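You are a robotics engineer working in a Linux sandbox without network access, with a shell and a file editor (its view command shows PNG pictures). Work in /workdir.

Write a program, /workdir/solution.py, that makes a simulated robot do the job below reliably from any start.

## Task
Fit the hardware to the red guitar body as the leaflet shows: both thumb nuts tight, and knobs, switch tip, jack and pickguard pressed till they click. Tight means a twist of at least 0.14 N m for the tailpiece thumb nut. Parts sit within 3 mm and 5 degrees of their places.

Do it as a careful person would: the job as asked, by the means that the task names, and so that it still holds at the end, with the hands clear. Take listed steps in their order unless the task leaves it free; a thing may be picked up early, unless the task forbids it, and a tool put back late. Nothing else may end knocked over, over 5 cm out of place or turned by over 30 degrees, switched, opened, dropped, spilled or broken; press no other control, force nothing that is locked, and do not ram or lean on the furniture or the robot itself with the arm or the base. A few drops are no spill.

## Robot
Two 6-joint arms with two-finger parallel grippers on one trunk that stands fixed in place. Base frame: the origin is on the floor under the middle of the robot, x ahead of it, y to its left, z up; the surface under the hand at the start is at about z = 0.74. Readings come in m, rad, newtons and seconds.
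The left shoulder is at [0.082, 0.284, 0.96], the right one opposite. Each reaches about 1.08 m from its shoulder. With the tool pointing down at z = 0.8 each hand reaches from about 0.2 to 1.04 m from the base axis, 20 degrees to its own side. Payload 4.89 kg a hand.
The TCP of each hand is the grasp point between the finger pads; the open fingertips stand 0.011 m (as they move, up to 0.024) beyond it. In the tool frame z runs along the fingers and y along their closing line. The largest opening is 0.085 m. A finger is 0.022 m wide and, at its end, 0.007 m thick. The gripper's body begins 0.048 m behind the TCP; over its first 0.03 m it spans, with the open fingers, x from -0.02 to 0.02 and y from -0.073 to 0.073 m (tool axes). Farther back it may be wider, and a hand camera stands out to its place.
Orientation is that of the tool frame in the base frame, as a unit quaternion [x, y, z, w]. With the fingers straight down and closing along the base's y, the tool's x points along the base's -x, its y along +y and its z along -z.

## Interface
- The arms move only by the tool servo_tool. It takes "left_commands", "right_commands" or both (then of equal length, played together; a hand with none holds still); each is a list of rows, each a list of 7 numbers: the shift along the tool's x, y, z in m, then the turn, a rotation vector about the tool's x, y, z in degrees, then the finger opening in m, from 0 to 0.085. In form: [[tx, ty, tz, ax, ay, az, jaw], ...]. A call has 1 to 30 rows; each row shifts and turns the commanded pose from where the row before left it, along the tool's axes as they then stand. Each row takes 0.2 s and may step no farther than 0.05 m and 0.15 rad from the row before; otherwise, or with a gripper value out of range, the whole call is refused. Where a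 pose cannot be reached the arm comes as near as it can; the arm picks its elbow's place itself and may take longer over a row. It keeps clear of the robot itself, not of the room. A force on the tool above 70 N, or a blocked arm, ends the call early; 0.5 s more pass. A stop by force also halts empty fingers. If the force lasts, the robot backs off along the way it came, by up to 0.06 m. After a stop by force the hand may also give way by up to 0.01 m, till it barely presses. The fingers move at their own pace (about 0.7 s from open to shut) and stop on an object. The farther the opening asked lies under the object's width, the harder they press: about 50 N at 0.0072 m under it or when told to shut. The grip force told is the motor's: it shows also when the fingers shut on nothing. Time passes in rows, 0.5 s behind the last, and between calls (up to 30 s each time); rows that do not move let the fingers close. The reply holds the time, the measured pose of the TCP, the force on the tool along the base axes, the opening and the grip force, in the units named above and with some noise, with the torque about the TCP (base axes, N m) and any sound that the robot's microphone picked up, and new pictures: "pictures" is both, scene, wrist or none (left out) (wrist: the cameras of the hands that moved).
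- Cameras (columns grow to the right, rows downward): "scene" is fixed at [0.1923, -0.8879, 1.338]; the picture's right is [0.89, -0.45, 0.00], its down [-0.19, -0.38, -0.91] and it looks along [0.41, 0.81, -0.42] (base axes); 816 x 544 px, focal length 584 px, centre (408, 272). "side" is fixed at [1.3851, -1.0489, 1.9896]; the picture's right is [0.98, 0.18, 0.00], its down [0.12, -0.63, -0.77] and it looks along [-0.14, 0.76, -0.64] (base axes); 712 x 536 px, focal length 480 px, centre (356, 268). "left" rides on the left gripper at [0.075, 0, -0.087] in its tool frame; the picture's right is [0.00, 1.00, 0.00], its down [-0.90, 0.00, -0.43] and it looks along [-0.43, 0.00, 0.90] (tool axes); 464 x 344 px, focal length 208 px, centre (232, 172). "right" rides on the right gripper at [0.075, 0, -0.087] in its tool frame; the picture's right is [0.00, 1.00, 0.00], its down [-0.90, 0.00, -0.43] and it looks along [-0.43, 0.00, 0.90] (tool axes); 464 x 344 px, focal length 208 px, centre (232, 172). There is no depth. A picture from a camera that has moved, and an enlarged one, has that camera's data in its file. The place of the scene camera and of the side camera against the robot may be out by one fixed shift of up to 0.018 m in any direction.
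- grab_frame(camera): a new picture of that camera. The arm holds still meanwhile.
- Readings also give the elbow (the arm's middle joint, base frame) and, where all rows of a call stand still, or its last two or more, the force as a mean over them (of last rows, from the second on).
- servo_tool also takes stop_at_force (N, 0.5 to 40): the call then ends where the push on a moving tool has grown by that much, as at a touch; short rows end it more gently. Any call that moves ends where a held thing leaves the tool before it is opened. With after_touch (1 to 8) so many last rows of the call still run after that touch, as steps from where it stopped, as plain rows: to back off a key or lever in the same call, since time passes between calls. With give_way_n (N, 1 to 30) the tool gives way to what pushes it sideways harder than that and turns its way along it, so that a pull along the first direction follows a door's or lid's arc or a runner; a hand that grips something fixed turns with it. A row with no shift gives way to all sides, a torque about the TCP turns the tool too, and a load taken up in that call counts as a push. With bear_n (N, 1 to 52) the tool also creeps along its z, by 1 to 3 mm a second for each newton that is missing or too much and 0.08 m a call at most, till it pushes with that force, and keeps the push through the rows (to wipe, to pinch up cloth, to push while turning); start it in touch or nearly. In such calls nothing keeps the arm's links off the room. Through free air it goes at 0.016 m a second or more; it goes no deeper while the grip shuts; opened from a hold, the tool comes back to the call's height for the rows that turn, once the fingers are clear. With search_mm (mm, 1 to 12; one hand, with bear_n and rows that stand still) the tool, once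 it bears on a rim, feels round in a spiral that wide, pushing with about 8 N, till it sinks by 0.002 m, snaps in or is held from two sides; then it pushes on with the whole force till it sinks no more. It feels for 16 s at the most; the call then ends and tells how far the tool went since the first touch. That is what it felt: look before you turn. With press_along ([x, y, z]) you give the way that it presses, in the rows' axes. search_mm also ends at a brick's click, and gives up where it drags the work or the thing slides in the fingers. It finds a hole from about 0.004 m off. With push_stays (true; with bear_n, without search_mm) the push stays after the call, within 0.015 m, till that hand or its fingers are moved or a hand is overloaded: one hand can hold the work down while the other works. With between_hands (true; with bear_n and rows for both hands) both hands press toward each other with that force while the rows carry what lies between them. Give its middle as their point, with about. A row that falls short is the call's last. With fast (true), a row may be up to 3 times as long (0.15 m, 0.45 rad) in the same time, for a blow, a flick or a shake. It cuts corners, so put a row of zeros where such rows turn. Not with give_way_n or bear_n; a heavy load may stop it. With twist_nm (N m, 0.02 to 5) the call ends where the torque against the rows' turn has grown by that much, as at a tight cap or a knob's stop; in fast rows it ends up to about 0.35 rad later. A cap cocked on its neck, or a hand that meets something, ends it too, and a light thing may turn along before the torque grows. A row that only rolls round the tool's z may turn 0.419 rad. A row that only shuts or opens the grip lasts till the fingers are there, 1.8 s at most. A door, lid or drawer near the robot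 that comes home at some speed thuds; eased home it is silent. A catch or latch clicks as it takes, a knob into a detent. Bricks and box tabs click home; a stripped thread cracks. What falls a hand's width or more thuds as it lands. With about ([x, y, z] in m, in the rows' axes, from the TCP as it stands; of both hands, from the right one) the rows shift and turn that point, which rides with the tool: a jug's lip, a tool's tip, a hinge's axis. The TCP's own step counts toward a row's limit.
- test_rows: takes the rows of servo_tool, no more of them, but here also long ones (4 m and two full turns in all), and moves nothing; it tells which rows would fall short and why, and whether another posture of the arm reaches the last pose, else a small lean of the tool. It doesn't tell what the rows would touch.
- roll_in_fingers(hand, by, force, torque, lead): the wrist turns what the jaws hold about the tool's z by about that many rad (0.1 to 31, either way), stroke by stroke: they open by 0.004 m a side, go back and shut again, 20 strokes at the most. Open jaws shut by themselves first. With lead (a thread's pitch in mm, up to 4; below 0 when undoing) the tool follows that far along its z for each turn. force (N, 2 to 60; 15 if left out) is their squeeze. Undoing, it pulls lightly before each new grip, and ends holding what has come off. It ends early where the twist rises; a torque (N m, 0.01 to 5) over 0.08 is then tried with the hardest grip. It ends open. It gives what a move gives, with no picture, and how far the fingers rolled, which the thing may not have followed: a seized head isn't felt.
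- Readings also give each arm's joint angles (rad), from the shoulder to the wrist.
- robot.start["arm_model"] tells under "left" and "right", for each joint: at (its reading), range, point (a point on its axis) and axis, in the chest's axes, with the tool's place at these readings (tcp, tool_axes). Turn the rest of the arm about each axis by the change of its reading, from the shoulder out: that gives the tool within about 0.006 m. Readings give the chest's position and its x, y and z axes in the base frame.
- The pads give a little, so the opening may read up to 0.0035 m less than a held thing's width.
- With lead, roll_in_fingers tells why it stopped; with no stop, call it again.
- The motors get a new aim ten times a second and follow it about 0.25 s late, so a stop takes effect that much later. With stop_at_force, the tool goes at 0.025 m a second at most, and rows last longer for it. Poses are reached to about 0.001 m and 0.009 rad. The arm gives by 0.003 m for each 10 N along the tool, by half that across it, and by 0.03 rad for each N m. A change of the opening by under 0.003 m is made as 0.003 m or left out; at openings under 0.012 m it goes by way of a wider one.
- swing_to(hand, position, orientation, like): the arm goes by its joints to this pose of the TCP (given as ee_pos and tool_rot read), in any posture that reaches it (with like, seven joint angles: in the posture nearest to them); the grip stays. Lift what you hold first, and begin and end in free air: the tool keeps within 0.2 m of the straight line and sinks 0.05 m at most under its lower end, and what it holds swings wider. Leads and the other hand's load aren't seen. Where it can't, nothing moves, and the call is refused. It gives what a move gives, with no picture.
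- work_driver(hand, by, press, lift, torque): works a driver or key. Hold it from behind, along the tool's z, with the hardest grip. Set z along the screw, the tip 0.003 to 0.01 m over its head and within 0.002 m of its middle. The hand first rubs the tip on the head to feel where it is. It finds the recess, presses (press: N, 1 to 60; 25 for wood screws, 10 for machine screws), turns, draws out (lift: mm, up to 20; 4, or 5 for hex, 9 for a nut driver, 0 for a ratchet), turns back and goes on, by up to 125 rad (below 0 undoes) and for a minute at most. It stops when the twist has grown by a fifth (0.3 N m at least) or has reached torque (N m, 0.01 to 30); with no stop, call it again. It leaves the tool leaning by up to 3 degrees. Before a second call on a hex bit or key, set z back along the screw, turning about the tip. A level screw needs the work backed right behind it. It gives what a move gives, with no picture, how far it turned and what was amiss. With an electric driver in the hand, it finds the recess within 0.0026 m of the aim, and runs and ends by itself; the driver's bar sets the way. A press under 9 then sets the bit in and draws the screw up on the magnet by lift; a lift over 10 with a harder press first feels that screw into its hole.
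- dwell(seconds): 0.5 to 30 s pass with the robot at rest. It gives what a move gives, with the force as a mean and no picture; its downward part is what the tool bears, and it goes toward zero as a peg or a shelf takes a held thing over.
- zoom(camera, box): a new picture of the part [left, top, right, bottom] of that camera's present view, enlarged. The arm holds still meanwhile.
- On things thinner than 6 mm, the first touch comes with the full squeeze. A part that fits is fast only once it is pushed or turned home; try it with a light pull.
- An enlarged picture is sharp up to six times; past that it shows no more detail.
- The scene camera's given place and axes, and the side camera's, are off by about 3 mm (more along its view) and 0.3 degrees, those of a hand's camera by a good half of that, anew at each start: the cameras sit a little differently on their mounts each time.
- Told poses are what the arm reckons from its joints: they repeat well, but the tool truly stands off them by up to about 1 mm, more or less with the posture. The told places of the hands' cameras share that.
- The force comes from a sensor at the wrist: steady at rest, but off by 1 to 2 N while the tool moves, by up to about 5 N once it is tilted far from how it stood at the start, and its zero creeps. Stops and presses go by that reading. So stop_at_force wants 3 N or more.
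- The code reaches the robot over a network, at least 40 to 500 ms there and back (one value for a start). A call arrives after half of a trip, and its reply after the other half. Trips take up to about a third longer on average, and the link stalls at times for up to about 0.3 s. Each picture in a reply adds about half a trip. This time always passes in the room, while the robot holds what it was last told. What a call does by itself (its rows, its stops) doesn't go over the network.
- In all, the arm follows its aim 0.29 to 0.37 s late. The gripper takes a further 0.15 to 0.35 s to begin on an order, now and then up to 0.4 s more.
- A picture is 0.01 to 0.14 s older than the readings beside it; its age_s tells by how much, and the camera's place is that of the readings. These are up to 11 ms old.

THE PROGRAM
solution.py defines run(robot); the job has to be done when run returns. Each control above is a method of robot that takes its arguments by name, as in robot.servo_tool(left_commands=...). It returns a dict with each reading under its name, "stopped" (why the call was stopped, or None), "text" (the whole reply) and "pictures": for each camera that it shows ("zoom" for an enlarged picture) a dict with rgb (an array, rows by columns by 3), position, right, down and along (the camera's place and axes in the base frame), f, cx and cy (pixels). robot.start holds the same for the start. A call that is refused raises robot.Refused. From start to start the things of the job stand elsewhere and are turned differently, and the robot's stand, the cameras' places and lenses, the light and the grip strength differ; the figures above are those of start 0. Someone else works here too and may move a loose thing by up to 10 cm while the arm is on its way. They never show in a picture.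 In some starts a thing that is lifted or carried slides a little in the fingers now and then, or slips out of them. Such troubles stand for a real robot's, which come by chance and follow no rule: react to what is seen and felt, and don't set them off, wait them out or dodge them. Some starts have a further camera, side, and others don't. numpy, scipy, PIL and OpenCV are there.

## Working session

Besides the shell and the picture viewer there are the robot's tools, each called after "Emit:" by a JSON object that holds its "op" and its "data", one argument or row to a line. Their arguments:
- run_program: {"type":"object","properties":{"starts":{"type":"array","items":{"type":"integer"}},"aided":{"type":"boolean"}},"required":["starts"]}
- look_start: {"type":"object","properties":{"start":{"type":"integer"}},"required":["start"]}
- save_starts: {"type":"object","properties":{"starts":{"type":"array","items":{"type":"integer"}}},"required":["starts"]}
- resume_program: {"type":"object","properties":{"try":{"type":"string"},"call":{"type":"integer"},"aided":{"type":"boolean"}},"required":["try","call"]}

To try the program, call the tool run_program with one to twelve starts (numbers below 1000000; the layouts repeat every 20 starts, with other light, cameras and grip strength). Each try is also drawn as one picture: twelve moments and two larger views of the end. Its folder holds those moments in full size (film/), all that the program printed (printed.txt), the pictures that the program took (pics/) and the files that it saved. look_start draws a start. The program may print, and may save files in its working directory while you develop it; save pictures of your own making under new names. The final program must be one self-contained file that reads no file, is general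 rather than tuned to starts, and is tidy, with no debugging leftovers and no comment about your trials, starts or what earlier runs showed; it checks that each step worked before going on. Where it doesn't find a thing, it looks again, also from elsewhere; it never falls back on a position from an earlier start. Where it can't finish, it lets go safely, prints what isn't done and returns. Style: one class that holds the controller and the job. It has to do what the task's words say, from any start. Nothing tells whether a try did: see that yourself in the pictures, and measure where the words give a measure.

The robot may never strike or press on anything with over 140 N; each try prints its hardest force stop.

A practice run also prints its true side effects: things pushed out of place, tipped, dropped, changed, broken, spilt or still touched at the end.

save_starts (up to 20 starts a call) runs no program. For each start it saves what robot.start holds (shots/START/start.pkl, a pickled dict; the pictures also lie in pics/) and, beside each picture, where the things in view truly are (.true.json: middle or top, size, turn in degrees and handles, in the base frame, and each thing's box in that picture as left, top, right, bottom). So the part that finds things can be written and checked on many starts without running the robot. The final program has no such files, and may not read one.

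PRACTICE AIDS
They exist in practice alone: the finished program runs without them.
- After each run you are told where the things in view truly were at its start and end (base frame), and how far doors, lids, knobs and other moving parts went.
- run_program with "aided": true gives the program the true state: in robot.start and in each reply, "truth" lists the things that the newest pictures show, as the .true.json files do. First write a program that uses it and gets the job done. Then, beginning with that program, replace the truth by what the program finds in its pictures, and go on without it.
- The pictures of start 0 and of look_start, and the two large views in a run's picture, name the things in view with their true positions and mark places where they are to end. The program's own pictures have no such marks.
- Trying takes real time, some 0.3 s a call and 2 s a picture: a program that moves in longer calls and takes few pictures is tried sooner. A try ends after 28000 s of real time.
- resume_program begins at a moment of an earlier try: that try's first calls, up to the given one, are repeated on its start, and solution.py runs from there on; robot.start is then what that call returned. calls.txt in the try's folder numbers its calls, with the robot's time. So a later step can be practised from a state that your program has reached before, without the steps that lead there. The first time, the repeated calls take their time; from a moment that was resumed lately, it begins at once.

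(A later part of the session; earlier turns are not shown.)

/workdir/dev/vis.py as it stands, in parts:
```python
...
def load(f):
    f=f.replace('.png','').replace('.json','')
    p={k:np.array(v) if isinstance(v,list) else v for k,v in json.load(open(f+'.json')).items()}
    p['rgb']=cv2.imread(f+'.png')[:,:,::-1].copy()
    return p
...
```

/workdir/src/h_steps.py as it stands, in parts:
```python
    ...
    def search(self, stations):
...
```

```bash
cd /workdir && sed -n 261,500p src/h_steps.py; cat src/i_job.py src/z_run.py
```

```text
            return False
        self.detours += 1
        self.travel(giver, plan.pose @ inverse(held.pose), 6 * MM)
        self.measure_held(giver)
        try:
            pose = self.measure_offered(giver, plan)
            held.pose = inverse(self.tool(giver)) @ pose
            if self.hands_clash(inverse(held.pose), held.width, plan.grip, plan.spread, 0.5 * MM):
                raise RuntimeError(f"the {held.kind.name} has slid in the fingers")
            self.grasp(taker, held.kind, pose, plan)
            self.let_go(giver)
        finally:
            idle = giver if self.held[taker] else taker
            self.withdraw(idle, 0.08, 0.02)
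            self.park(idle)
        self.measure_held(taker)
        return True

    def measure_offered(self, giver, plan):
        """The pose of the part in the giver's fingers, as the other hand sees it in coming up."""
        held, taker = self.held[giver], OTHER[giver]
        kind, pose, views = held.kind, self.tool(giver) @ held.pose, []
        self.jaw[taker] = min(plan.spread + 0.012, OPEN)
        self.travel(taker, pose @ plan.grip @ frame((0, 0, -0.12)))
        for shift in TAKER_LOOKS:
            self.settle(taker, pose @ plan.grip @ frame(shift))
            views.append(self.zoom_on(taker, place(pose, kind.corners), 12 * MM))
            views[-1].blockers += self.hand_shapes(giver, self.tool(giver))
        seeds = [self.tool(giver) @ slid for slid in self.slides(held, (0, 6, -6), (0, 6), (0, 10, -10))]
        share, pose = self.best_fit(kind.model, seeds, views, (6, 4, 2.5, 1.6, 1, 0.6, 0.4))
        if share < 0.45:
            raise RuntimeError(f"the {kind.name} is not to be seen in the other hand")
        return pose

    @staticmethod
    def slides(held, sideways, outward, leans):
        """The poses that the held part takes in sliding between the pads by these millimetres and degrees."""
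        pads = frame((0, 0, fingertip_reach(held.width) - 4 * MM))
        return [pads @ frame((x * MM, 0, z * MM), turn("y", lean)) @ inverse(pads) @ held.pose
                for x, z, lean in itertools.product(sideways, outward, leans)]

    def withdraw(self, hand, distance=0.035, pace=7 * MM):
        """Draws the empty fingers back along the tool."""
        goal = shifted(self.tool(hand), -distance * self.tool(hand)[:3, 2])
        for _ in range(2):
            if not self.servo(hand, self.line(self.tool(hand), goal, pace))["stopped"]:
                break

    def let_go(self, hand):
        """Opens the fingers just enough and draws them back."""
        self.ease_off(hand)
        self.set_jaw(hand, max(self.held[hand].width, self.opening(hand)) + 6 * MM)
        self.held[hand] = None
        self.withdraw(hand)

    def is_empty(self, hand):
        held = self.held[hand]
        return self.opening(hand) < 3 * MM if held.width > THIN else held.gone

    def measure_held(self, hand):
        """Finds how the part sits in the fingers; tells whether it has slid since it was last seen."""
        held, tool = self.held[hand], self.tool(hand)
        if self.is_empty(hand):
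            raise RuntimeError(f"the {held.kind.name} slipped out of the fingers")
        if held.width < THIN:
            return False
        model = held.kind.model
        view = self.zoom_on(hand, place(tool @ held.pose, held.kind.corners), 9 * MM)
        back = inverse(view.tool)
        view.pose, view.blockers = back @ view.pose, [moved(back, shape) for shape in view.blockers]
        reaches = (1.6, 1, 0.6, 0.4, 0.3)
        share, pose = self.best_fit(model, [held.pose], [view], reaches, (0.8, 0.4, 0.5, 1, 1.5, 1))
        if share < max(held.share - 0.07, 0.65):
            seeds = self.slides(held, (0, 3, -3, 6, -6), (0, 4), (0, 8, -8, 18, -18))
            slid = self.best_fit(model, seeds, [view], reaches, (2, 0.5, 1.5, 2, 6, 2))
            if slid[0] > share + 0.05 + 15 * np.linalg.norm(slid[1][:3, 3] - pose[:3, 3]):
                share, pose = slid
        change = np.linalg.norm(place(pose, held.kind.corners) - place(held.pose, held.kind.corners), axis=1).max()
        held.pose, held.share = pose, share
        return change > 1.2 * MM

    def set_down(self, hand, step):
        """Sets the held part on the board, as nearly upright as the grip allows."""
        held = self.held[hand]
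        self.map_terrain()
        self.detours, step.placed = self.detours + 1, None
        for _ in range(3):
            pose = self.landing_for(hand, step)
            above = shifted(pose, 0.012 * UP) @ inverse(held.pose)
            self.travel(hand, above, 6 * MM)
            self.settle(hand, above)
            if not self.measure_held(hand):
                break
        goal = pose @ inverse(held.pose)
        gap = self.height_over(self.terrain.ground, pose[None], held.kind.skin)[0]
        if self.feel(hand, shifted(goal, -2 * MM * UP) if gap < 0.8 * MM else goal, 4):
            self.servo(hand, [shifted(self.tool(hand), 0.3 * MM * UP)], rest=1)
        pose = self.tool(hand) @ held.pose
        self.let_go(hand)
        self.note(held.kind, pose)

    def landing_for(self, hand, step):
        """The pose in which to let the held part go."""
        held = self.held[hand]
        grip = inverse(held.pose)
        now = self.tool(hand) @ held.pose
        spots = self.landing_spots(hand, now[:3, 3], step)
        for lying in ((True, False) if held.aim == "lying" else (False, True))[:1 + held.kind.round]:
            cost, attitude = self.attitudes(held.kind, grip[None], [held.width], lying)
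            pose = self.landing(hand, held.kind, spots, attitude[0], grip, held.width) if np.isfinite(cost[0]) else None
            if pose is not None:
                return pose
        attitude = frame(rotation=self.bench[:3, :3].T @ now[:3, :3])
        attitude[2, 3] = -place(attitude, held.kind.corners)[:, 2].min()
        pose = self.landing(hand, held.kind, spots, attitude, grip, held.width, 0.02)
        if pose is None:
            raise RuntimeError(f"no place found to set the {held.kind.name} down")
        return pose

    # ------------------------------------------------------------ seating the parts

    def line_up(self, hand, step):
        """Holds the part just over its seat; returns its seated pose, or None if this grip can't seat it."""
        held, kind = self.held[hand], step.kind
        self.map_terrain()
        for _ in range(4):
            seating = self.seating(hand, step, inverse(held.pose), held.width)
            if seating is None:
                return None
            seat = self.seat_of(step) @ seating.turn
            above = shifted(self.body @ seat, (kind.entry + 10) * MM * UP) @ inverse(held.pose)
            self.travel(hand, above, 6 * MM)
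            step.placed, step.hand, step.fast = seat, hand, False
            self.settle(hand, above)
            self.locate_body(hand, (self.body @ seat)[:3, 3])
            if not self.measure_held(hand):
                self.settle(hand, shifted(self.body @ seat, (kind.entry + 3) * MM * UP) @ inverse(held.pose))
                return self.body @ seat
        raise RuntimeError(f"the {kind.name} keeps sliding in the fingers")

    def insert(self, hand, step):
        """Lowers the held part onto its seat, feels it in and lets go; tells whether the grip allowed that."""
        held, kind = self.held[hand], step.kind
        held.tries += 1
        seat = self.line_up(hand, step)
        if seat is None:
            return False
        goal, clicks = seat @ inverse(held.pose), self.clicks
        for force in (6,) if kind.screws else (6, 12):
            self.feel(hand, shifted(goal, -4 * MM * UP), force)
            entered = self.tool(hand)[2, 3] - goal[2, 3] < kind.entry / 2 * MM
            if self.is_empty(hand):
                raise RuntimeError(f"the {kind.name} slipped out of the fingers")
            if entered:
                break
        if kind.screws:
            step.fast = self.screw_down(hand)
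        elif kind.clicks or not entered:
            self.bear_down(hand, 45 if kind.clicks else 10, **({} if entered else {"search_mm": 3}))
            step.fast = self.clicks > clicks
        self.let_go(hand)
        return True

    def screw_down(self, hand):
        """Turns the nut between the fingers; tells whether it came tight."""
        for _ in range(5):
            reply = self.call("roll_in_fingers", hand=hand, by=12, force=15, torque=NUT_TORQUE, lead=1.0)
            self.jaw[hand] = self.opening(hand)
            if "rose to the torque" in reply["text"]:
                return True
        return False

    def reach_down(self, hand, point, opening, tilts):
        """Brings the fingertips to just above a point and returns the tool's pose for them to be there."""
        self.use(hand)
        self.map_terrain()
        self.jaw[hand] = opening
        heading = heading_of(point - self.shoulder(hand))
        axes = [pointing_down(heading + yaw, tilt) for tilt in tilts for yaw in (0, 30, -30, 60, -60, 90, -90)]
        tools = np.array([frame(point - fingertip_reach(opening) * one[:, 2], one) for one in axes])
        rooms = self.room(tools, opening)
        for tool, room in zip(tools, rooms):
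            if room > min(0, rooms.max()) - 0.5 * MM and self.can_reach(hand, tool):
                self.travel(hand, shifted(tool, 0.022 * UP), 6 * MM)
                self.settle(hand, shifted(tool, 0.012 * UP))
                return tool
        raise RuntimeError(f"the {hand} hand cannot get at that place")

    def press(self, hand, point):
        """Pushes down on a point with the shut fingers; tells whether a click was heard."""
        tool, clicks = self.reach_down(hand, point, 0.0, (0, 10, 20)), self.clicks
        self.feel(hand, shifted(tool, -4 * MM * UP), 5)
        self.bear_down(hand, 52)
        self.withdraw(hand)
        return self.clicks > clicks

    def tighten(self, hand, point, jammed):
        """Takes hold of a nut on its stud and screws it down, first backing it off if it has jammed."""
        self.feel(hand, self.reach_down(hand, point - 2 * MM * UP, 0.031, (0,)), 5)
        if jammed:
            self.call("roll_in_fingers", hand=hand, by=-6, force=30, torque=2 * NUT_TORQUE, lead=-1.0)
        tight = self.screw_down(hand)
        self.set_jaw(hand, 0.031)
        self.withdraw(hand)
        return tight

    def among_fittings(self, step, views):
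        """Copies of the pictures in which the body and the other steps' parts hide what lies behind them."""
        others = [moved(self.body, shape) for shape in [*self.assembly(without=step).solids.values(), self.slab]]
        return [SimpleNamespace(**{**vars(view), "blockers": view.blockers + others}) for view in views]

    def fit_on_seat(self, kind, seat, views):
        """The best (share, pose) for a part that sits on this seat, or has stuck on its way in."""
        reaches = (2.5, 1.5, 1, 0.6, 0.4)
        home = self.best_fit(kind.model, [seat], views, reaches, (2, 2, 1, 0.5, 0.5, 3))
        seeds = [shifted(seat, rise * MM * UP) for rise in np.arange(-1.5, kind.entry + 3, 1.5)]
        stuck = self.best_fit(kind.model, seeds, views, reaches, (3, 3, 3, 3, 3, 3))
        return stuck if stuck[0] > home[0] + 0.03 else home

    def examine(self, step):
        """Looks at a seat and returns the pose of the part on it, in the body's axes, or None."""
        kind = step.kind
        views = self.look_round(step.hand, (self.body @ step.placed)[:3, 3], 0.075, kind.radius + 0.005)
        self.refit_body(views[::2], without=step)
        views = self.among_fittings(step, views[1::2])
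        share, pose = self.fit_on_seat(kind, self.body @ step.placed, views)
        return inverse(self.body) @ pose if share > 0.45 and self.has_colour(kind, pose, views) else None

    # ------------------------------------------------------------ the job

    def offsets(self, step, pose):
        """How far a pose lies from the step's seat: sideways, upward and in degrees."""
        seat = self.seat_of(step)
        shift = pose[:3, 3] - seat[:3, 3]
        turned = [seat[:3, :3] @ same for same in step.kind.turns]
        if step.kind.round:
            lean = min(angle(pose[:3, 2], one[:, 2]) for one in turned)
        else:
            lean = min(np.degrees(np.linalg.norm(rotvec(one.T @ pose[:3, :3]))) for one in turned)
        return np.linalg.norm(shift[:2]), shift[2], lean

    def finish(self, step):
        """Checks what lies on the step's seat and drives it home; a part that sits badly is noted as loose."""
        kind = step.kind
        for rounds in range(3):
            pose = self.examine(step)
            if pose is None:
                self.lose(kind, (self.body @ step.placed)[:3, 3])
                step.placed = None
                raise RuntimeError(f"the {kind.name} is not on its seat")
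            aside, above, lean = self.offsets(step, pose)
            fast = step.fast or (rounds == 2 if kind.clicks else not kind.screws)
            if aside < 2 * MM and above < 1.8 * MM and lean < 4.5 and fast:
                step.fitted = pose
                return
            entered = aside < 2.5 * MM and lean < 12 and above < (kind.entry - 2.5 * kind.clicks) * MM
            if rounds == 2 or not (entered and (kind.clicks or kind.screws)):
                break
            if kind.screws:
                step.fast = self.tighten(step.hand, (self.body @ pose)[:3, 3], jammed=step.fast)
            for point in kind.press_points if kind.clicks else ():
                step.fast |= self.press(step.hand, place(self.body @ pose, point))
        step.placed = None
        self.note(kind, self.body @ pose)
        raise RuntimeError(f"the {kind.name} does not sit right")

    def holder(self):
        return next((hand for hand in HANDS if self.held[hand]), None)

    def advance(self, step):
        """Takes the step's part one move on: into the fingers, the other hand, onto the board or onto its seat."""
        hand = self.holder()
        if self.body_doubted:
            self.look_for_body(hand or HANDS[0])
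        elif hand:
            held = self.held[hand]
            onward = {"seat": self.insert, "pass": self.pass_over}.get(held.aim)
            if not (onward and held.tries < 2 and onward(hand, step)):
                self.set_down(hand, step)
        elif step.placed is not None:
            self.finish(step)
        else:
            part = self.choose_part(step)
            plan = self.plan(part, step, self.inspect(part))
            if plan:
                self.pick(part, plan)
            else:
                self.push(part)
        return step.fitted is not None

    def recover(self):
        """After trouble: notes a part that has left the fingers, and gets the hands into free air."""
        for hand in HANDS:
            held, tool = self.held[hand], self.tool(hand)
            if held:
                self.set_jaw(hand, 0.0)
                if self.is_empty(hand):
                    self.held[hand] = None
                    self.lose(held.kind, tool[:3, 3])
            if self.room_on_way(hand, tool[None])[0] < 0.015:
                self.servo(hand, self.line(tool, shifted(tool, 0.03 * UP), 6 * MM), rest=1)

    def persist(self, action, *arguments):
        """Repeats an action, recovering from its troubles, till it tells that it is done or hope is gone."""
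        troubles = self.vain_searches = self.detours = 0
        while troubles + self.detours < 24 and self.vain_searches < 5:
            try:
                if action(*arguments):
                    return True
            except TROUBLES as trouble:
                troubles += 1
                self.report(trouble)
                with contextlib.suppress(*TROUBLES):
                    self.recover()
        return False

    @staticmethod
    def report(trouble):
        print(f"Trying again: {trouble}.")

    def open_steps(self):
        return [step for step in self.steps if step.fitted is None]

    def fit_all(self):
        return all(self.persist(self.advance, step) for step in self.open_steps())

    def review(self):
        """Looks the guitar over, half by half, and reopens each step whose part is no longer in its place."""
        if self.body_doubted:
            self.look_for_body(HANDS[0])
        for side in (1, -1):
            middle = place(self.body, (0.068 * side - 0.012, -0.025, 0))
            views = self.look_round(self.nearest_hand(middle), middle, 0.085)
            self.refit_body(views)
            for step in self.steps:
                if step.fitted is not None and (step.seat[0, 3] + 0.012) * side > 0 and not self.is_there(step, views):
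                    step.placed, step.fitted = step.fitted, None
        return True

    def is_there(self, step, views):
        seeds, views = [self.body @ step.fitted], self.among_fittings(step, views)
        return self.best_fit(step.kind.model, seeds, views, (1.5, 1, 0.6), (1, 1, 1, 1, 1, 1))[0] > 0.45

    def stand_clear(self):
        """Sets down what is still held and takes both hands out of the way."""
        if self.holder():
            self.set_down(self.holder(), self.open_steps()[0])
        for hand in HANDS:
            self.park(hand)
        return True

    def work(self):
        if self.take_bearings():
            if self.fit_all():
                self.persist(self.review)
                self.fit_all()
            self.persist(self.stand_clear)
        undone = ", ".join(step.kind.name for step in self.open_steps())
        print(f"Not fitted: {undone}." if undone else "All the hardware is fitted.")


def run(robot):
    GuitarJob(robot).work()
```

```bash
cd /workdir && cat dev/devbase.py dev/rep.py dev/x2.py dev/x3.py dev/lg.sh dev/ed.py; cat /tmp/t4.py
```

```text
# ======================= development only
import time as _time, pickle as _pickle, traceback as _tb, resource as _res
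np.set_printoptions(precision=1, suppress=True, linewidth=200)
NAMES={'black pickup':'black','cream pickup':'cream','bridge':'saddle','tailpiece':'stop tail','thumb nut':'nut','jack':'jack','control plate':'plate','knob':'knob','switch tip':'tip','pickguard':'guard','patch plug':'plug'}
def P(T): return '%s %s'%((T[:3,3]*1e3).round(1),np.degrees(rotvec(T[:3,:3])).round(1))
def overlay(job,name,view,model,pose,scale=1.5):
    im=cv2.resize(view.rgb,None,fx=scale,fy=scale,interpolation=cv2.INTER_CUBIC)
    if pose is not None:
      for u in project(view,place(pose,model.points[job.edges_in(view,model,pose)])): cv2.circle(im,(int((u[0]*scale-.5)*16),int((u[1]*scale-.5)*16)),10,(0,255,0),-1,cv2.LINE_AA,4)
    cv2.imwrite('o%04d_%s.jpg'%(job.calls,name.replace(' ','_')),im[...,::-1])
KEEP='jaw held mount lens correction steps sightings loose mistaken failed_grips body bench clutter calibrated body_doubted lost scans stale clicks vain_searches calls'.split()
def freeze(s,f):
    class Pk(_pickle.Pickler):
        def persistent_id(p,o): return o.name if isinstance(o,SimpleNamespace) and hasattr(o,'drawing') else None
    Pk(f).dump({**{k:getattr(s,k) for k in KEEP},'state':{k:v for k,v in s.state.items() if k!='pictures'}})
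def thaw(s,f,state=False):
    class Up(_pickle.Unpickler):
        def persistent_load(p,n): return s.kinds[n]
    d=Up(f).load(); st=d.pop('state'); s.__dict__.update(d)
    if state: s.state.update(st)
    s.map_ground(); s.map_terrain()
class Dev(GuitarJob):
    calls=0; goal=None; best=None
    def __init__(s,robot):
        s.logf=open('log.txt','w'); super().__init__(robot); _pickle.dump(dict(robot.start),open('start.pkl','wb'))
    def log(s,*a): print('[%d %.0fs]'%(s.calls,s.state['clock']),*a,file=s.logf,flush=True)
    def F(s,h): return 'F %s w %.1f'%(np.array(s.state[h+'_force']),s.opening(h)*1e3)
    def truth(s,kind,point):
        T=[t for t in s.state.get('truth',[]) if NAMES[kind.name] in t['name'] and 'size' in t]
        if not T: return ''
        t=min(T,key=lambda t:np.linalg.norm(t['centre']-point)); return '| truth d %s tilt %s'%((point-t['centre'])*1e3,t['tilt'])
    def call(s,control,**a):
        r=super().call(control,**a); s.calls+=1
        extra=[l for l in r['text'].split('\n') if l and not l.startswith(('left','right','clock','chest','pictures','stopped: None','head pan','stops so far'))]
        txt=' | '.join(extra).replace('; the commanded pose is now the measured one','')
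        if control!='zoom' and (extra or r['stopped']) and not (len(extra)==1 and 'changed by as much as was asked' in txt): s.log('  >',control,txt[:600])
        return r
    def report(s,t):
        s.log('TROUBLE',t)
        if type(t) is not RuntimeError: s.log('BUG',_tb.format_exc())
    def zoom(s,*a): s.last_view=super().zoom(*a); return s.last_view
    def look_round(s,*a): s.last_views=super().look_round(*a); return s.last_views
    def agreement(s,*a): s.last=super().agreement(*a); return s.last
    def best_fit(s,model,seeds,views,*a): s.best=(*super().best_fit(model,seeds,views,*a),views); return s.best[:2]
    def identify(s,*a): s.seen=super().identify(*a); return s.seen
    def note_insert(s,h,what):
        if s.goal is not None: s.log('   ',what,(s.tool(h)[:3,3]-s.goal[:3,3])*1e3,s.F(h))
    def line_up(s,h,step):
        seat=super().line_up(h,step)
        if seat is not None: s.goal=seat@inverse(s.held[h].pose); s.note_insert(h,'over')
        return seat
    def reach_down(s,*a):
        s.goal=super().reach_down(*a); return s.goal
    def feel(s,h,*a):
        r=super().feel(h,*a); s.note_insert(h,'felt'); return r
    def bear_down(s,h,f,**o):
        super().bear_down(h,f,**o); s.note_insert(h,'searched' if o else 'pressed')
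    def let_go(s,h):
        s.ease_off(h); a=s.tool(h); F=s.F(h); s.set_jaw(h,max(s.held[h].width,s.opening(h))+6*MM); s.log('    let go',F,'sprang',(s.tool(h)-a)[:3,3]*1e3); s.held[h]=None; s.withdraw(h)
    def screw_down(s,h):
        r=super().screw_down(h); s.note_insert(h,'screwed'); return r
    def advance(s,step):
        s.goal=None
        with open('snap%04d.pkl'%s.calls,'wb') as f: freeze(s,f)
        return super().advance(step)
    def calibrate(s,h):
        r=super().calibrate(h); s.log('calibrate',h,r,P(s.correction[h])); return r
    def find_large(s,kind,*a):
        r=super().find_large(kind,*a); s.log(kind.name,'%.2f'%r[0],P(r[1])); return r
    def survey(s):
        t=_time.process_time(); h=sorted(s.stale); super().survey()
        s.log('SURVEY',h,'%.0fs'%(_time.process_time()-t),'; '.join('%s %s t%.0f %.2f/%.2f'%(p.kind.name,(p.pose[:3,3]*1e3).round(),angle(p.pose[:3,2],UP),p.share,p.rating) for p in s.loose if p.kind.grips and s.side_of(p.pose[:3,3]) in h),'| plugs',sum(not p.kind.grips for p in s.loose),'| missing',[k.name for k in s.kinds.values() if k.grips and s.missing(k)])
        s.map_terrain(); cv2.imwrite('o%04d_map.png'%s.calls,(np.clip((s.terrain.near[0:900,150:1450]-0.738)/0.06,0,1)*255).astype(np.uint8))
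    def inspect(s,part):
        s.seen=s.last_views=None; was=part.pose
        try: return super().inspect(part)
        finally:
            if s.last_views:
                one=s.seen; p=part.pose if part.pose is not was else None
                if p is not None: s.log('inspect',part.kind.name,(p[:3,3]*1e3),'tilt %.1f'%angle(p[:3,2],UP),'share %.2f rating %.2f'%(one.share,one.rating) if one else '',s.truth(part.kind,p[:3,3]))
                else: s.log('inspect',part.kind.name,part.pose[:3,3]*1e3,'NONE','%.2f %.2f'%(one.share,one.rating) if one else '',s.truth(part.kind,part.pose[:3,3]))
                overlay(s,'insp_'+part.kind.name,s.last_views[1],part.kind.model,p)
    def measure_offered(s,g,plan):
        s.best=None; held=s.held[g]; was=s.tool(g)@held.pose
        try: return super().measure_offered(g,plan)
        finally:
            if s.best:
                sh,pose,views=s.best; s.log('  offered %.2f'%sh,P(inverse(was)@pose),'at',pose[:3,3]*1e3,'taker in hand',P(inverse(plan.grip)),'leans %.0f %.0f'%tuple(angle(s.tool(h)[:3,2],-UP) for h in HANDS)); overlay(s,'offer_'+held.kind.name,views[2],held.kind.model,pose)
    def plan(s,part,step,h=None):
        t=_time.process_time(); p=super().plan(part,step,h)
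        if p is None: s.log('plan NONE'); return p
        T=part.pose@p.approach
        s.log('plan',p.aim,p.hand,'cost %.1f lean %.0f grip lean %.0f width %.1f spread %.1f'%(p.cost,angle(T[:3,2],-UP),angle(p.grip[:3,2],-UP),p.width*1e3,p.spread*1e3),'in hand',P(inverse(p.grip)),'t %.0f'%(_time.process_time()-t)); return p
    def plan_push(s,part):
        r=super().plan_push(part); s.log('PUSH',r[0],'lean %.0f'%angle(r[1][:3,2],-UP),r[1][:3,3]*1e3,r[2]*1e3); return r
    def grasp(s,h,kind,pose,plan):
        s.log('  last look %.2f'%s.last[0]); s.goal=None
        try: super().grasp(h,kind,pose,plan)
        except RuntimeError: s.log('  missed',s.F(h)); raise
    def pick(s,part,plan):
        s.last_view=None
        try: super().pick(part,plan)
        except RuntimeError:
            if s.last_view: s.log('last look %.2f'%s.last[0],s.F(plan.hand)); overlay(s,'last_'+part.kind.name,s.last_view,part.kind.model,part.pose)
            raise
    def measure_held(s,h):
        old=s.held[h].pose; r=super().measure_held(h); held=s.held[h]; d=(held.pose[:3,3]-old[:3,3])*1e3
        s.log('  held %.2f'%held.share,'SLID' if r else '',d,np.degrees(rotvec(held.pose[:3,:3]@old[:3,:3].T)),'w %.1f'%(s.opening(h)*1e3))
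        if held.width>THIN: overlay(s,'held_'+held.kind.name,s.last_view,held.kind.model,held.pose)
        return r
    def refit_body(s,views,without=None):
        b=s.body
        try: super().refit_body(views,without)
        finally: s.log('  body %.2f'%s.best[0],P(inverse(b)@s.body))
    def set_down(s,h,step):
        s.goal=None; super().set_down(h,step); p=s.sightings[-1]; s.log('set down',p.pose[:3,3]*1e3,'tilt %.0f'%angle(p.pose[:3,2],UP),'lean %.0f'%angle(s.tool(h)[:3,2],-UP))
    def fit_on_seat(s,kind,seat,views):
        r=super().fit_on_seat(kind,seat,views); s.exam=(*r,views); return r
    def examine(s,step):
        r=super().examine(step); sh,pose,views=s.exam; a,u,l=s.offsets(step,inverse(s.body)@pose)
        s.log('EXAM',step.kind.name,'ok' if r is not None else 'NONE','share %.2f aside %.1f above %.1f lean %.1f'%(sh,a*1e3,u*1e3,l),'fast' if step.fast else '',s.truth(step.kind,pose[:3,3])); overlay(s,'exam_'+step.kind.name,views[1],step.kind.model,pose); return r
    def is_there(s,step,views):
        r=super().is_there(step,views); s.log('REVIEW',step.kind.name,'%.2f'%s.best[0],'' if r else 'REOPENED'); return r
def drive(j,work):
    try: work()
    except Exception as e:
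        j.log(_tb.format_exc()); print('END',repr(e)[:200])
    print('fitted',sum(s.fitted is not None for s in j.steps),'cpu %.0f'%_time.process_time(),'MB',_res.getrusage(0).ru_maxrss//1000)
"""offline replay of recorded runs"""
import sys,glob,os,pickle,json,re,time
sys.path.insert(0,'/workdir/dev')
exec(''.join(open(f).read() for f in sorted(glob.glob('/workdir/src/[a-y]_*.py'))))
from vis import load, sheet
np.set_printoptions(precision=1,suppress=True,linewidth=200)
def P(T): return '%s %s'%((T[:3,3]*1e3).round(1),np.degrees(rotvec(T[:3,:3])).round(1))
_K=[]
_cat=catalogue
def catalogue():
    if not _K: _K.append(_cat())
    return _K[0]
class Rob: Refused=KeyError
class Rep(GuitarJob):
    def __init__(s,run):
        s.dir=glob.glob('/workdir/runs/'+run+'*')[0]; s.start=int(s.dir.split('start')[1]); r=Rob()
        r.start=pickle.load(open(s.dir+'/start.pkl' if os.path.exists(s.dir+'/start.pkl') else f'/workdir/shots/{s.start}/start.pkl','rb'))
        super().__init__(r)
        s.zooms=[int(l.split()[0]) for l in open(s.dir+'/calls.txt') if l.split()[-1]=='zoom']
        fs=sorted(glob.glob(s.dir+'/pics/*_zoom.png'),key=lambda f:int(os.path.basename(f).split('_')[0]))
        s.files=dict(zip(s.zooms,fs)); s.queue=[]
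    def truth(s):
        out=[]
        for f in [g for k in range(s.start%20,1000,20) for g in glob.glob(f'/workdir/shots/{k}/pics/*.true.json')]:
            d=json.load(open(f)); d=d if isinstance(d,list) else d['things']
            for t in d:
                if not any(t['name']==u['name'] and t.get('centre')==u.get('centre') for u in out): out.append(t)
        return out
    def call(s,control,**a):
        assert control=='zoom'
        return {'pictures':{'zoom':load(s.files[s.queue.pop(0)])}}
    def view(s,hand,n,opening=OPEN):
        s.queue=[n]; s.state[hand+'_opening']=opening
        v=s.zoom(hand,(0,0,1,1)); p=v.tool; s.state[hand+'_ee_pos']=p[:3,3]; s.state[hand+'_tool_rot']=Rotation.from_matrix(p[:3,:3]).as_quat(); return v
    def before(s,n,k): return [z for z in s.zooms if z<=n][-k:]
    def restore(s,n):
        d=pickle.load(open(s.dir+'/snap%04d.pkl'%n,'rb')); thaw(s,d)
def overlay(job,view,model,pose,scale=1.5,col=(0,255,0),im=None):
    if im is None: im=cv2.resize(view.rgb,None,fx=scale,fy=scale,interpolation=cv2.INTER_CUBIC)
    for u in project(view,place(pose,model.points[job.edges_in(view,model,pose)])): cv2.circle(im,(int((u[0]*scale-.5)*16),int((u[1]*scale-.5)*16)),10,col,-1,cv2.LINE_AA,4)
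    return im

NAMES={'black pickup':'black','cream pickup':'cream','bridge':'saddle','tailpiece':'stop tail','thumb nut':'nut','jack':'jack','control plate':'plate','knob':'knob','switch tip':'tip','pickguard':'guard','patch plug':'plug'}
def bearings(j):
    z=j.zooms; views=[]
    for k,h in enumerate(HANDS):
        j.view(h,z[3*k]); j.queue=list(z[3*k:3*k+2]); assert j.calibrate(h); views.append(j.view(h,z[3*k+2]))
    assert j.find_body(views)
    j.find_bench(views); return views
def survey_views(j,hand,end):
    ns=j.before(end,24); return [[j.view(hand,n) for n in ns[6*k:6*k+6]] for k in range(4)]
def ortho(j,views,x0,x1,y0,y1,z,res=0.0006):
    xs=np.arange(x1,x0,-res); ys=np.arange(y1,y0,-res)
    X=np.stack([*np.meshgrid(xs,ys,indexing='ij'),np.full((len(xs),len(ys)),z)],-1); im=np.zeros((len(xs),len(ys),3),np.uint8)
    for v in views:
        px=project(v,X); m=((px>0)&(px<v.rgb.shape[1::-1])).all(2); im[m]=sample(v.rgb,px)[m]
    return im,(lambda p:(int(round((y1-p[1])/res)),int(round((x1-p[0])/res))))
import pickle as _pickle
_src=open('/workdir/dev/devbase.py').read(); exec(_src[_src.index('KEEP='):_src.index('class Dev')])
def at(run,call):
    """the job as it stood at the last snapshot up to that call"""
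    j=Rep(run); n=max(k for k in (int(f[-8:-4]) for f in glob.glob(j.dir+'/snap*.pkl')) if k<=call)
    thaw(j,open(j.dir+'/snap%04d.pkl'%n,'rb'),True); j.n=n; return j
def run(robot):
    j=Dev(robot); drive(j,j.work)
# only some steps
def run(robot):
    j=Dev(robot)
    def work():
        j.take_bearings(); j.survey()
        for step in j.steps:
            part=[p for p in j.loose if p.kind is step.kind]
            if step.kind.name=='pickguard' or (step.kind.name in('bridge','control plate') and part and part[0].pose[2,2]<0.9) or (step.kind.name=='cream pickup' and part and part[0].pose[0,3]>0.98): j.persist(j.advance,step)
        for h in HANDS: j.park(h)
    drive(j,work)
#!/bin/bash
# lg.sh run from to
grep -v "head pan" runs/$1/log.txt | awk -v a=$2 -v b=$3 '{n=substr($1,2)+0; if ($1 !~ /^\[/ || (n>=a && n<=b)) print}' | sed -e 's/stopped in row [0-9]* (\(left\|right\) hand): //' -e 's/servo_tool //' -e 's/tool went since the first touch//' | cut -c1-${4:-230}
def sub(f,old,new):
    f='/workdir/src/'+f if not f.startswith(('/','dev/')) else f
    s=open(f).read(); assert s.count(old)==1,(f,s.count(old),old[:60]); open(f,'w').write(s.replace(old,new))
def cut(f,a,b,new):
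    f='/workdir/src/'+f if not f.startswith(('/','dev/')) else f
    s=open(f).read(); assert s.count(a)==1,(f,s.count(a),a); i=s.index(a); k=s.index(b,i) if b else len(s); open(f,'w').write(s[:i]+new+s[k:])
exec(open('/workdir/dev/rep.py').read())
np.set_printoptions(precision=2)
j=at('014_start151',250); part=[p for p in j.loose if p.kind.name=='tailpiece'][0]; kind=part.kind
views=[j.view('left',n) for n in j.before(251,3)]
j.map_terrain(without=part)
rate=j.rate
ims=[]
def r2(kind,pose,views):
    r=rate(kind,pose,views); print(P(pose),'tilt %.0f share %.2f rating %.2f'%(angle(pose[:3,2],UP),r.share,r.rating),np.array(j.footing(kind,pose))*1e3,j.has_colour(kind,pose,views)); allr.append(r); return r
allr=[]; j.rate=r2
print(j.identify(kind,[[v] for v in views],part.pose[:3,3]))
b=max(allr,key=lambda r:r.share)
sheet([overlay(j,v,kind.model,b.pose) for v in views],2,'/workdir/view/a.png',1)
```

```bash
cd /workdir && export OMP_NUM_THREADS=1 && time python3 /tmp/t4.py; dev/lg.sh 014_start151 200 330 200 | head -60
```

```text
[544.2 176.  747.9] [-5.3 -5.6 61. ] tilt 7 share 0.47 rating -0.10 [-6.75  7.55] True
[544.2 176.  747.9] [-5.3 -5.6 61. ] tilt 7 share 0.47 rating -0.10 [-6.75  7.55] True
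[543.  176.4 754.4] [-1.4 -5.7 61.5] tilt 6 share 0.44 rating 0.02 [0.16 8.58] True
[544.4 176.1 748.4] [145.8  85.2  10.3] tilt 167 share 0.45 rating -0.29 [-8.07 15.05] True
[544.3 176.1 748.6] [-11.6  -8.3  60.6] tilt 14 share 0.49 rating -0.08 [-7.44 13.66] True
[543.8 176.3 748.4] [-152.1  -88.5    0.5] tilt 176 share 0.42 rating -0.34 [-6.87  7.98] True
[543.  176.4 754.4] [-1.4 -5.7 61.5] tilt 6 share 0.44 rating 0.02 [0.16 8.58] True
[543.9 176.3 747.8] [ 0.  -0.1 59.9] tilt 0 share 0.41 rating -0.16 [-7.44  7.67] True
None
[200 361s]   body 0.60 [ 0.6 -0.2  0.3] [ 0.   0.1 -0. ]
[200 361s] EXAM cream pickup ok share 0.66 aside 0.4 above 0.4 lean 0.9  | truth d [-1.1 -0.2  0.9] tilt 0
[206 373s] inspect bridge [598.4 290.2 756.1] tilt 1.2 share 0.69 rating 0.45 | truth d [-0.6 -0.8  1.1] tilt 0
[206 373s] plan seat left cost 1.7 lean 1 grip lean 0 width 13.0 spread 27.0 in hand [ 0.   0.  18.4] [  -0. -180.   -0.] t 0
[209 380s]   last look 0.84
[221 406s]   held 0.77  [ 0.3 -0.1  0.4] [-0.2 -0.5 -0. ] w 12.8
[228 418s]   body 0.69 [-0.   0.7 -0.2] [-0.  -0.   0.1]
[229 418s]   held 0.83  [-0.2  0.   0.2] [ 0.3 -0.3 -0.1] w 12.8
[233 428s]     over [-0.4 -0.1 12.4] F [ 0.  -0.3 -0.2] w 12.8
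[234 432s]     felt [-0.2 -0.2  0.2] F [-0.2 -0.6  1.1] w 12.8
[245 446s]   body 0.66 [ 0.5 -0.5 -0.2] [0.  0.  0.1]
[245 446s] EXAM bridge ok share 0.74 aside 0.3 above 0.3 lean 0.2  | truth d [-1.3 -0.7  0.8] tilt 0
[251 457s] inspect tailpiece [544.5 175.8 757.2] NONE  | truth d [-0.5 -1.2  5.2] tilt 14
[251 457s] TROUBLE the tailpiece is not where it was expected
[251 457s] TROUBLE no tailpiece is in sight
[308 507s] SURVEY ['left', 'right'] 66s pickguard [ 556. -252.  755.] t12 0.92/0.75; control plate [ 853. -297.  765.] t0 0.78/0.62; switch tip [ 729. -300.  755.] t91 0.85/0.60; jack [544. -83. 755.]
[308 507s] TROUBLE no tailpiece is in sight
[318 556s]   body 0.72 [-0.1  0.2  0.6] [-0.  -0.1 -0.1]
[318 556s] EXAM tailpiece NONE share 0.14 aside 0.1 above 8.1 lean 0.8  | truth d [189.1 -88.6  52.3] tilt 14
[318 556s] TROUBLE the tailpiece is not on its seat
real	0m7.444s
user	0m7.316s
sys	0m0.116s
```

View /workdir/view/a.png

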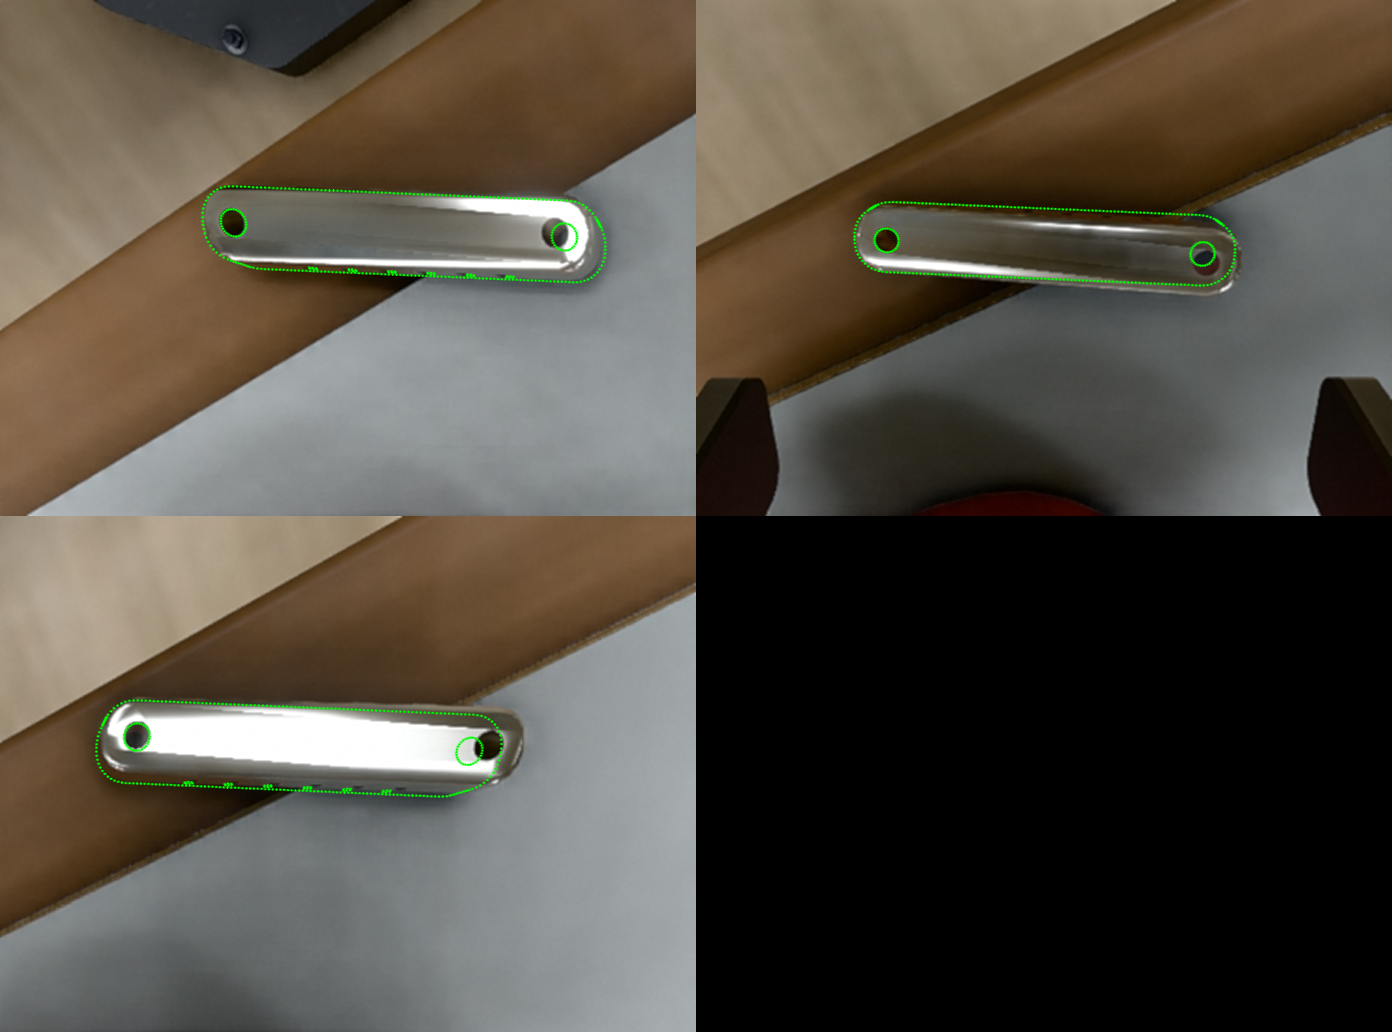

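```bash
cd /workdir && python3 - <<'E'
import json,glob
for k in (11,111,151,13,113):
  for f in glob.glob(f'shots/{k}/pics/*.true.json')[:4]:
    d=json.load(open(f)); d=d if isinstance(d,list) else d['things']
    for t in d:
        if 'stop tail' in t['name']: print(k,f,t)
E
ls shots
```

```text
11 shots/11/pics/000_side.true.json {'name': 'stop tailpiece', 'centre': [0.545, 0.177, 0.752], 'size': [0.018, 0.1, 0.011], 'yaw': 150.0, 'tilt': 14, 'foot_top_z': [0.739, 0.765], 'box': [217, 308, 237, 329]}
11 shots/11/pics/000_scene.true.json {'name': 'stop tailpiece', 'centre': [0.545, 0.177, 0.752], 'size': [0.018, 0.1, 0.011], 'yaw': 150.0, 'tilt': 14, 'foot_top_z': [0.739, 0.765], 'box': [309, 293, 335, 324]}
11 shots/11/pics/000_right.true.json {'name': 'stop tailpiece', 'centre': [0.545, 0.177, 0.752], 'size': [0.018, 0.1, 0.011], 'yaw': 150.0, 'tilt': 14, 'foot_top_z': [0.739, 0.765], 'box': [459, 63, 464, 75]}
11 shots/11/pics/000_left.true.json {'name': 'stop tailpiece', 'centre': [0.545, 0.177, 0.752], 'size': [0.018, 0.1, 0.011], 'yaw': 150.0, 'tilt': 14, 'foot_top_z': [0.739, 0.765], 'box': [166, 105, 212, 135]}
111 shots/111/pics/000_side.true.json {'name': 'stop tailpiece', 'centre': [0.545, 0.177, 0.752], 'size': [0.018, 0.1, 0.011], 'yaw': 150.0, 'tilt': 14, 'foot_top_z': [0.739, 0.765], 'box': [269, 309, 286, 327]}
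111 shots/111/pics/000_scene.true.json {'name': 'stop tailpiece', 'centre': [0.545, 0.177, 0.752], 'size': [0.018, 0.1, 0.011], 'yaw': 150.0, 'tilt': 14, 'foot_top_z': [0.739, 0.765], 'box': [280, 295, 312, 328]}
111 shots/111/pics/000_right.true.json {'name': 'stop tailpiece', 'centre': [0.545, 0.177, 0.752], 'size': [0.018, 0.1, 0.011], 'yaw': 150.0, 'tilt': 14, 'foot_top_z': [0.739, 0.765], 'box': [418, 39, 464, 79]}
111 shots/111/pics/000_left.true.json {'name': 'stop tailpiece', 'centre': [0.545, 0.177, 0.752], 'size': [0.018, 0.1, 0.011], 'yaw': 150.0, 'tilt': 14, 'foot_top_z': [0.739, 0.765], 'box': [126, 58, 187, 99]}
13 shots/13/pics/000_side.true.json {'name': 'stop tailpiece', 'centre': [0.544, 0.135, 0.752], 'size': [0.018, 0.1, 0.011], 'yaw': -154.0, 'tilt': 14, 'foot_top_z': [0.739, 0.764], 'box': [214, 279, 263, 296]}
13 shots/13/pics/000_scene.true.json {'name': 'stop tailpiece', 'centre': [0.544, 0.135, 0.752], 'size': [0.018, 0.1, 0.011], 'yaw': -154.0, 'tilt': 14, 'foot_top_z': [0.739, 0.764], 'box': [316, 349, 350, 361]}
13 shots/13/pics/000_right.true.json {'name': 'stop tailpiece', 'centre': [0.544, 0.135, 0.752], 'size': [0.018, 0.1, 0.011], 'yaw': -154.0, 'tilt': 14, 'foot_top_z': [0.739, 0.764], 'box': [394, 117, 457, 149]}
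13 shots/13/pics/000_left.true.json {'name': 'stop tailpiece', 'centre': [0.544, 0.135, 0.752], 'size': [0.018, 0.1, 0.011], 'yaw': -154.0, 'tilt': 14, 'foot_top_z': [0.739, 0.764], 'box': [171, 73, 229, 109]}
0
1
10
100
101
102
103
104
105
106
108
109
11
110
111
112
12
13
14
15
16
17
18
19
2
3
4
5
6
7
8
9
```

```bash
cd /workdir && grep -h " inspect " runs/01[34]*/log.txt | python3 -c "
import sys,re,collections
d=collections.defaultdict(list)
for l in sys.stdin:
    m=re.search(r'inspect ([a-z ]+) \[.*share ([\d.]+) rating ([-\d.]+)',l)
    if m: d[m[1]].append((float(m[2]),float(m[3])))
for k,v in d.items(): print(k,' '.join('%.2f/%.2f'%x for x in sorted(set(v))))
"; grep -h "NONE" runs/01[34]*/log.txt | grep inspect | cut -c1-150 | head -40
```

```text
cream pickup 0.70/0.43 0.71/0.45 0.74/0.43 0.74/0.48 0.74/0.49 0.75/0.49 0.77/0.49 0.78/0.53 0.79/0.48 0.79/0.53
bridge 0.68/0.42 0.69/0.45 0.71/0.28 0.74/0.45 0.76/0.50 0.78/0.54 0.82/0.53 0.83/0.55
pickguard 0.68/0.35 0.71/0.48 0.75/0.46 0.78/0.56 0.79/0.51 0.80/0.49 0.80/0.59 0.81/0.48 0.81/0.60 0.81/0.61 0.82/0.61 0.82/0.62 0.83/0.59 0.83/0.62 0.83/0.63 0.84/0.55 0.84/0.64 0.87/0.62 0.88/0.53 0.89/0.58
black pickup 0.71/0.43 0.72/0.43 0.73/0.44 0.74/0.45 0.74/0.46 0.75/0.44 0.75/0.47 0.76/0.46 0.76/0.47 0.76/0.48 0.77/0.48 0.77/0.49 0.77/0.50 0.78/0.49 0.78/0.50 0.79/0.53 0.81/0.54 0.82/0.52 0.87/0.61
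tailpiece 0.64/0.39 0.65/0.40 0.66/0.34 0.69/0.42 0.71/0.46 0.81/0.43
thumb nut 0.62/0.36 0.63/0.37 0.64/0.38 0.65/0.39 0.66/0.40 0.67/0.30 0.67/0.41 0.69/0.43 0.70/0.44 0.71/0.22 0.71/0.29 0.72/0.46 0.75/0.49
jack 0.61/0.29 0.71/0.51 0.74/0.48 0.78/0.52 0.80/0.54 0.82/0.56 0.84/0.58
control plate 0.43/0.16 0.51/0.25 0.67/0.36 0.70/0.42 0.70/0.48 0.74/0.57 0.75/0.56 0.77/0.49 0.78/0.21 0.82/0.26
knob 0.62/0.35 0.63/0.24 0.64/0.32 0.65/0.39 0.66/0.40 0.68/0.42 0.69/0.43 0.70/0.44 0.71/0.45 0.73/0.46 0.74/0.47 0.75/0.49 0.79/0.49
switch tip 0.79/0.35 0.81/0.49 0.83/0.51 0.83/0.56 0.85/0.47 0.86/0.54
[145 256s] inspect cream pickup [ 573.3 -366.1  758.1] NONE | truth d [-206.7 -282.1  -25.9] tilt 0
[151 264s] inspect cream pickup [ 573.4 -429.   758.2] NONE | truth d [-206.6 -345.   -25.8] tilt 0
[157 275s] inspect cream pickup [572.8 -90.5 757.6] NONE | truth d [-207.2   -6.5  -26.4] tilt 0
[163 283s] inspect cream pickup [572.9 -11.7 757.9] NONE | truth d [-207.1   72.3  -26.1] tilt 0
[227 370s] inspect cream pickup [ 573.6 -511.6  758.4] NONE | truth d [-206.4 -427.6  -25.6] tilt 0
[233 378s] inspect cream pickup [ 573.6 -475.4  758.1] NONE | truth d [-206.4 -391.4  -25.9] tilt 0
[239 386s] inspect cream pickup [ 573.6 -454.5  758. ] NONE | truth d [-206.4 -370.5  -26. ] tilt 0
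[245 395s] inspect cream pickup [ 573.6 -390.8  758.2] NONE | truth d [-206.4 -306.8  -25.8] tilt 0
[316 496s] inspect cream pickup [575.  531.8 757.9] NONE | truth d [-205.   615.8  -26.1] tilt 0
[576 1219s] inspect knob [ 840.2 -269.3  757. ] NONE  | truth d [ 75.2 -19.3  -0. ] tilt 0
[263 366s] inspect thumb nut [714.1 239.3 754.6] NONE  | truth d [ 72.1 -38.7   4.6] tilt 90
[448 948s] inspect jack [ 959.8 -369.6  762.9] NONE  | truth d [-12.2  18.4   0.9] tilt 65
[127 223s] inspect cream pickup [809.3 244.1 761.9] NONE  | truth d [88.3 -3.9  0.9] tilt 0
[251 457s] inspect tailpiece [544.5 175.8 757.2] NONE  | truth d [-0.5 -1.2  5.2] tilt 14
[382 654s] inspect tailpiece [544.7 175.4 751.3] NONE  | truth d [-0.3 -1.6 -0.7] tilt 14
[416 706s] inspect tailpiece [544.5 175.2 752. ] NONE  | truth d [-0.5 -1.8 -0. ] tilt 14
[422 716s] inspect tailpiece [502.  325.2 746.6] NONE  | truth d [-43.  148.2  -5.4] tilt 14
[428 726s] inspect tailpiece [501.8 438.8 746.9] NONE  | truth d [-43.2 261.8  -5.1] tilt 14
[559 925s] inspect tailpiece [545.  176.1 753. ] NONE  | truth d [-0.  -0.9  1. ] tilt 14
[566 939s] inspect tailpiece [ 502.  -568.7  746.8] NONE  | truth d [ -43.  -745.7   -5.2] tilt 14
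[572 949s] inspect tailpiece [ 502.2 -487.   746.9] NONE  | truth d [ -42.8 -664.    -5.1] tilt 14
[578 958s] inspect tailpiece [ 502.3 -431.2  747. ] NONE  | truth d [ -42.7 -608.2   -5. ] tilt 14
[584 967s] inspect tailpiece [ 507.4 -468.5  750.4] NONE  | truth d [ -37.6 -645.5   -1.6] tilt 14
[590 978s] inspect tailpiece [ 502.2 -297.4  746.7] NONE  | truth d [ -42.8 -474.4   -5.3] tilt 14
[401 1111s] inspect jack [ 570.7 -158.8  762.9] NONE  | truth d [-22.3 -83.8   0.9] tilt 0
```

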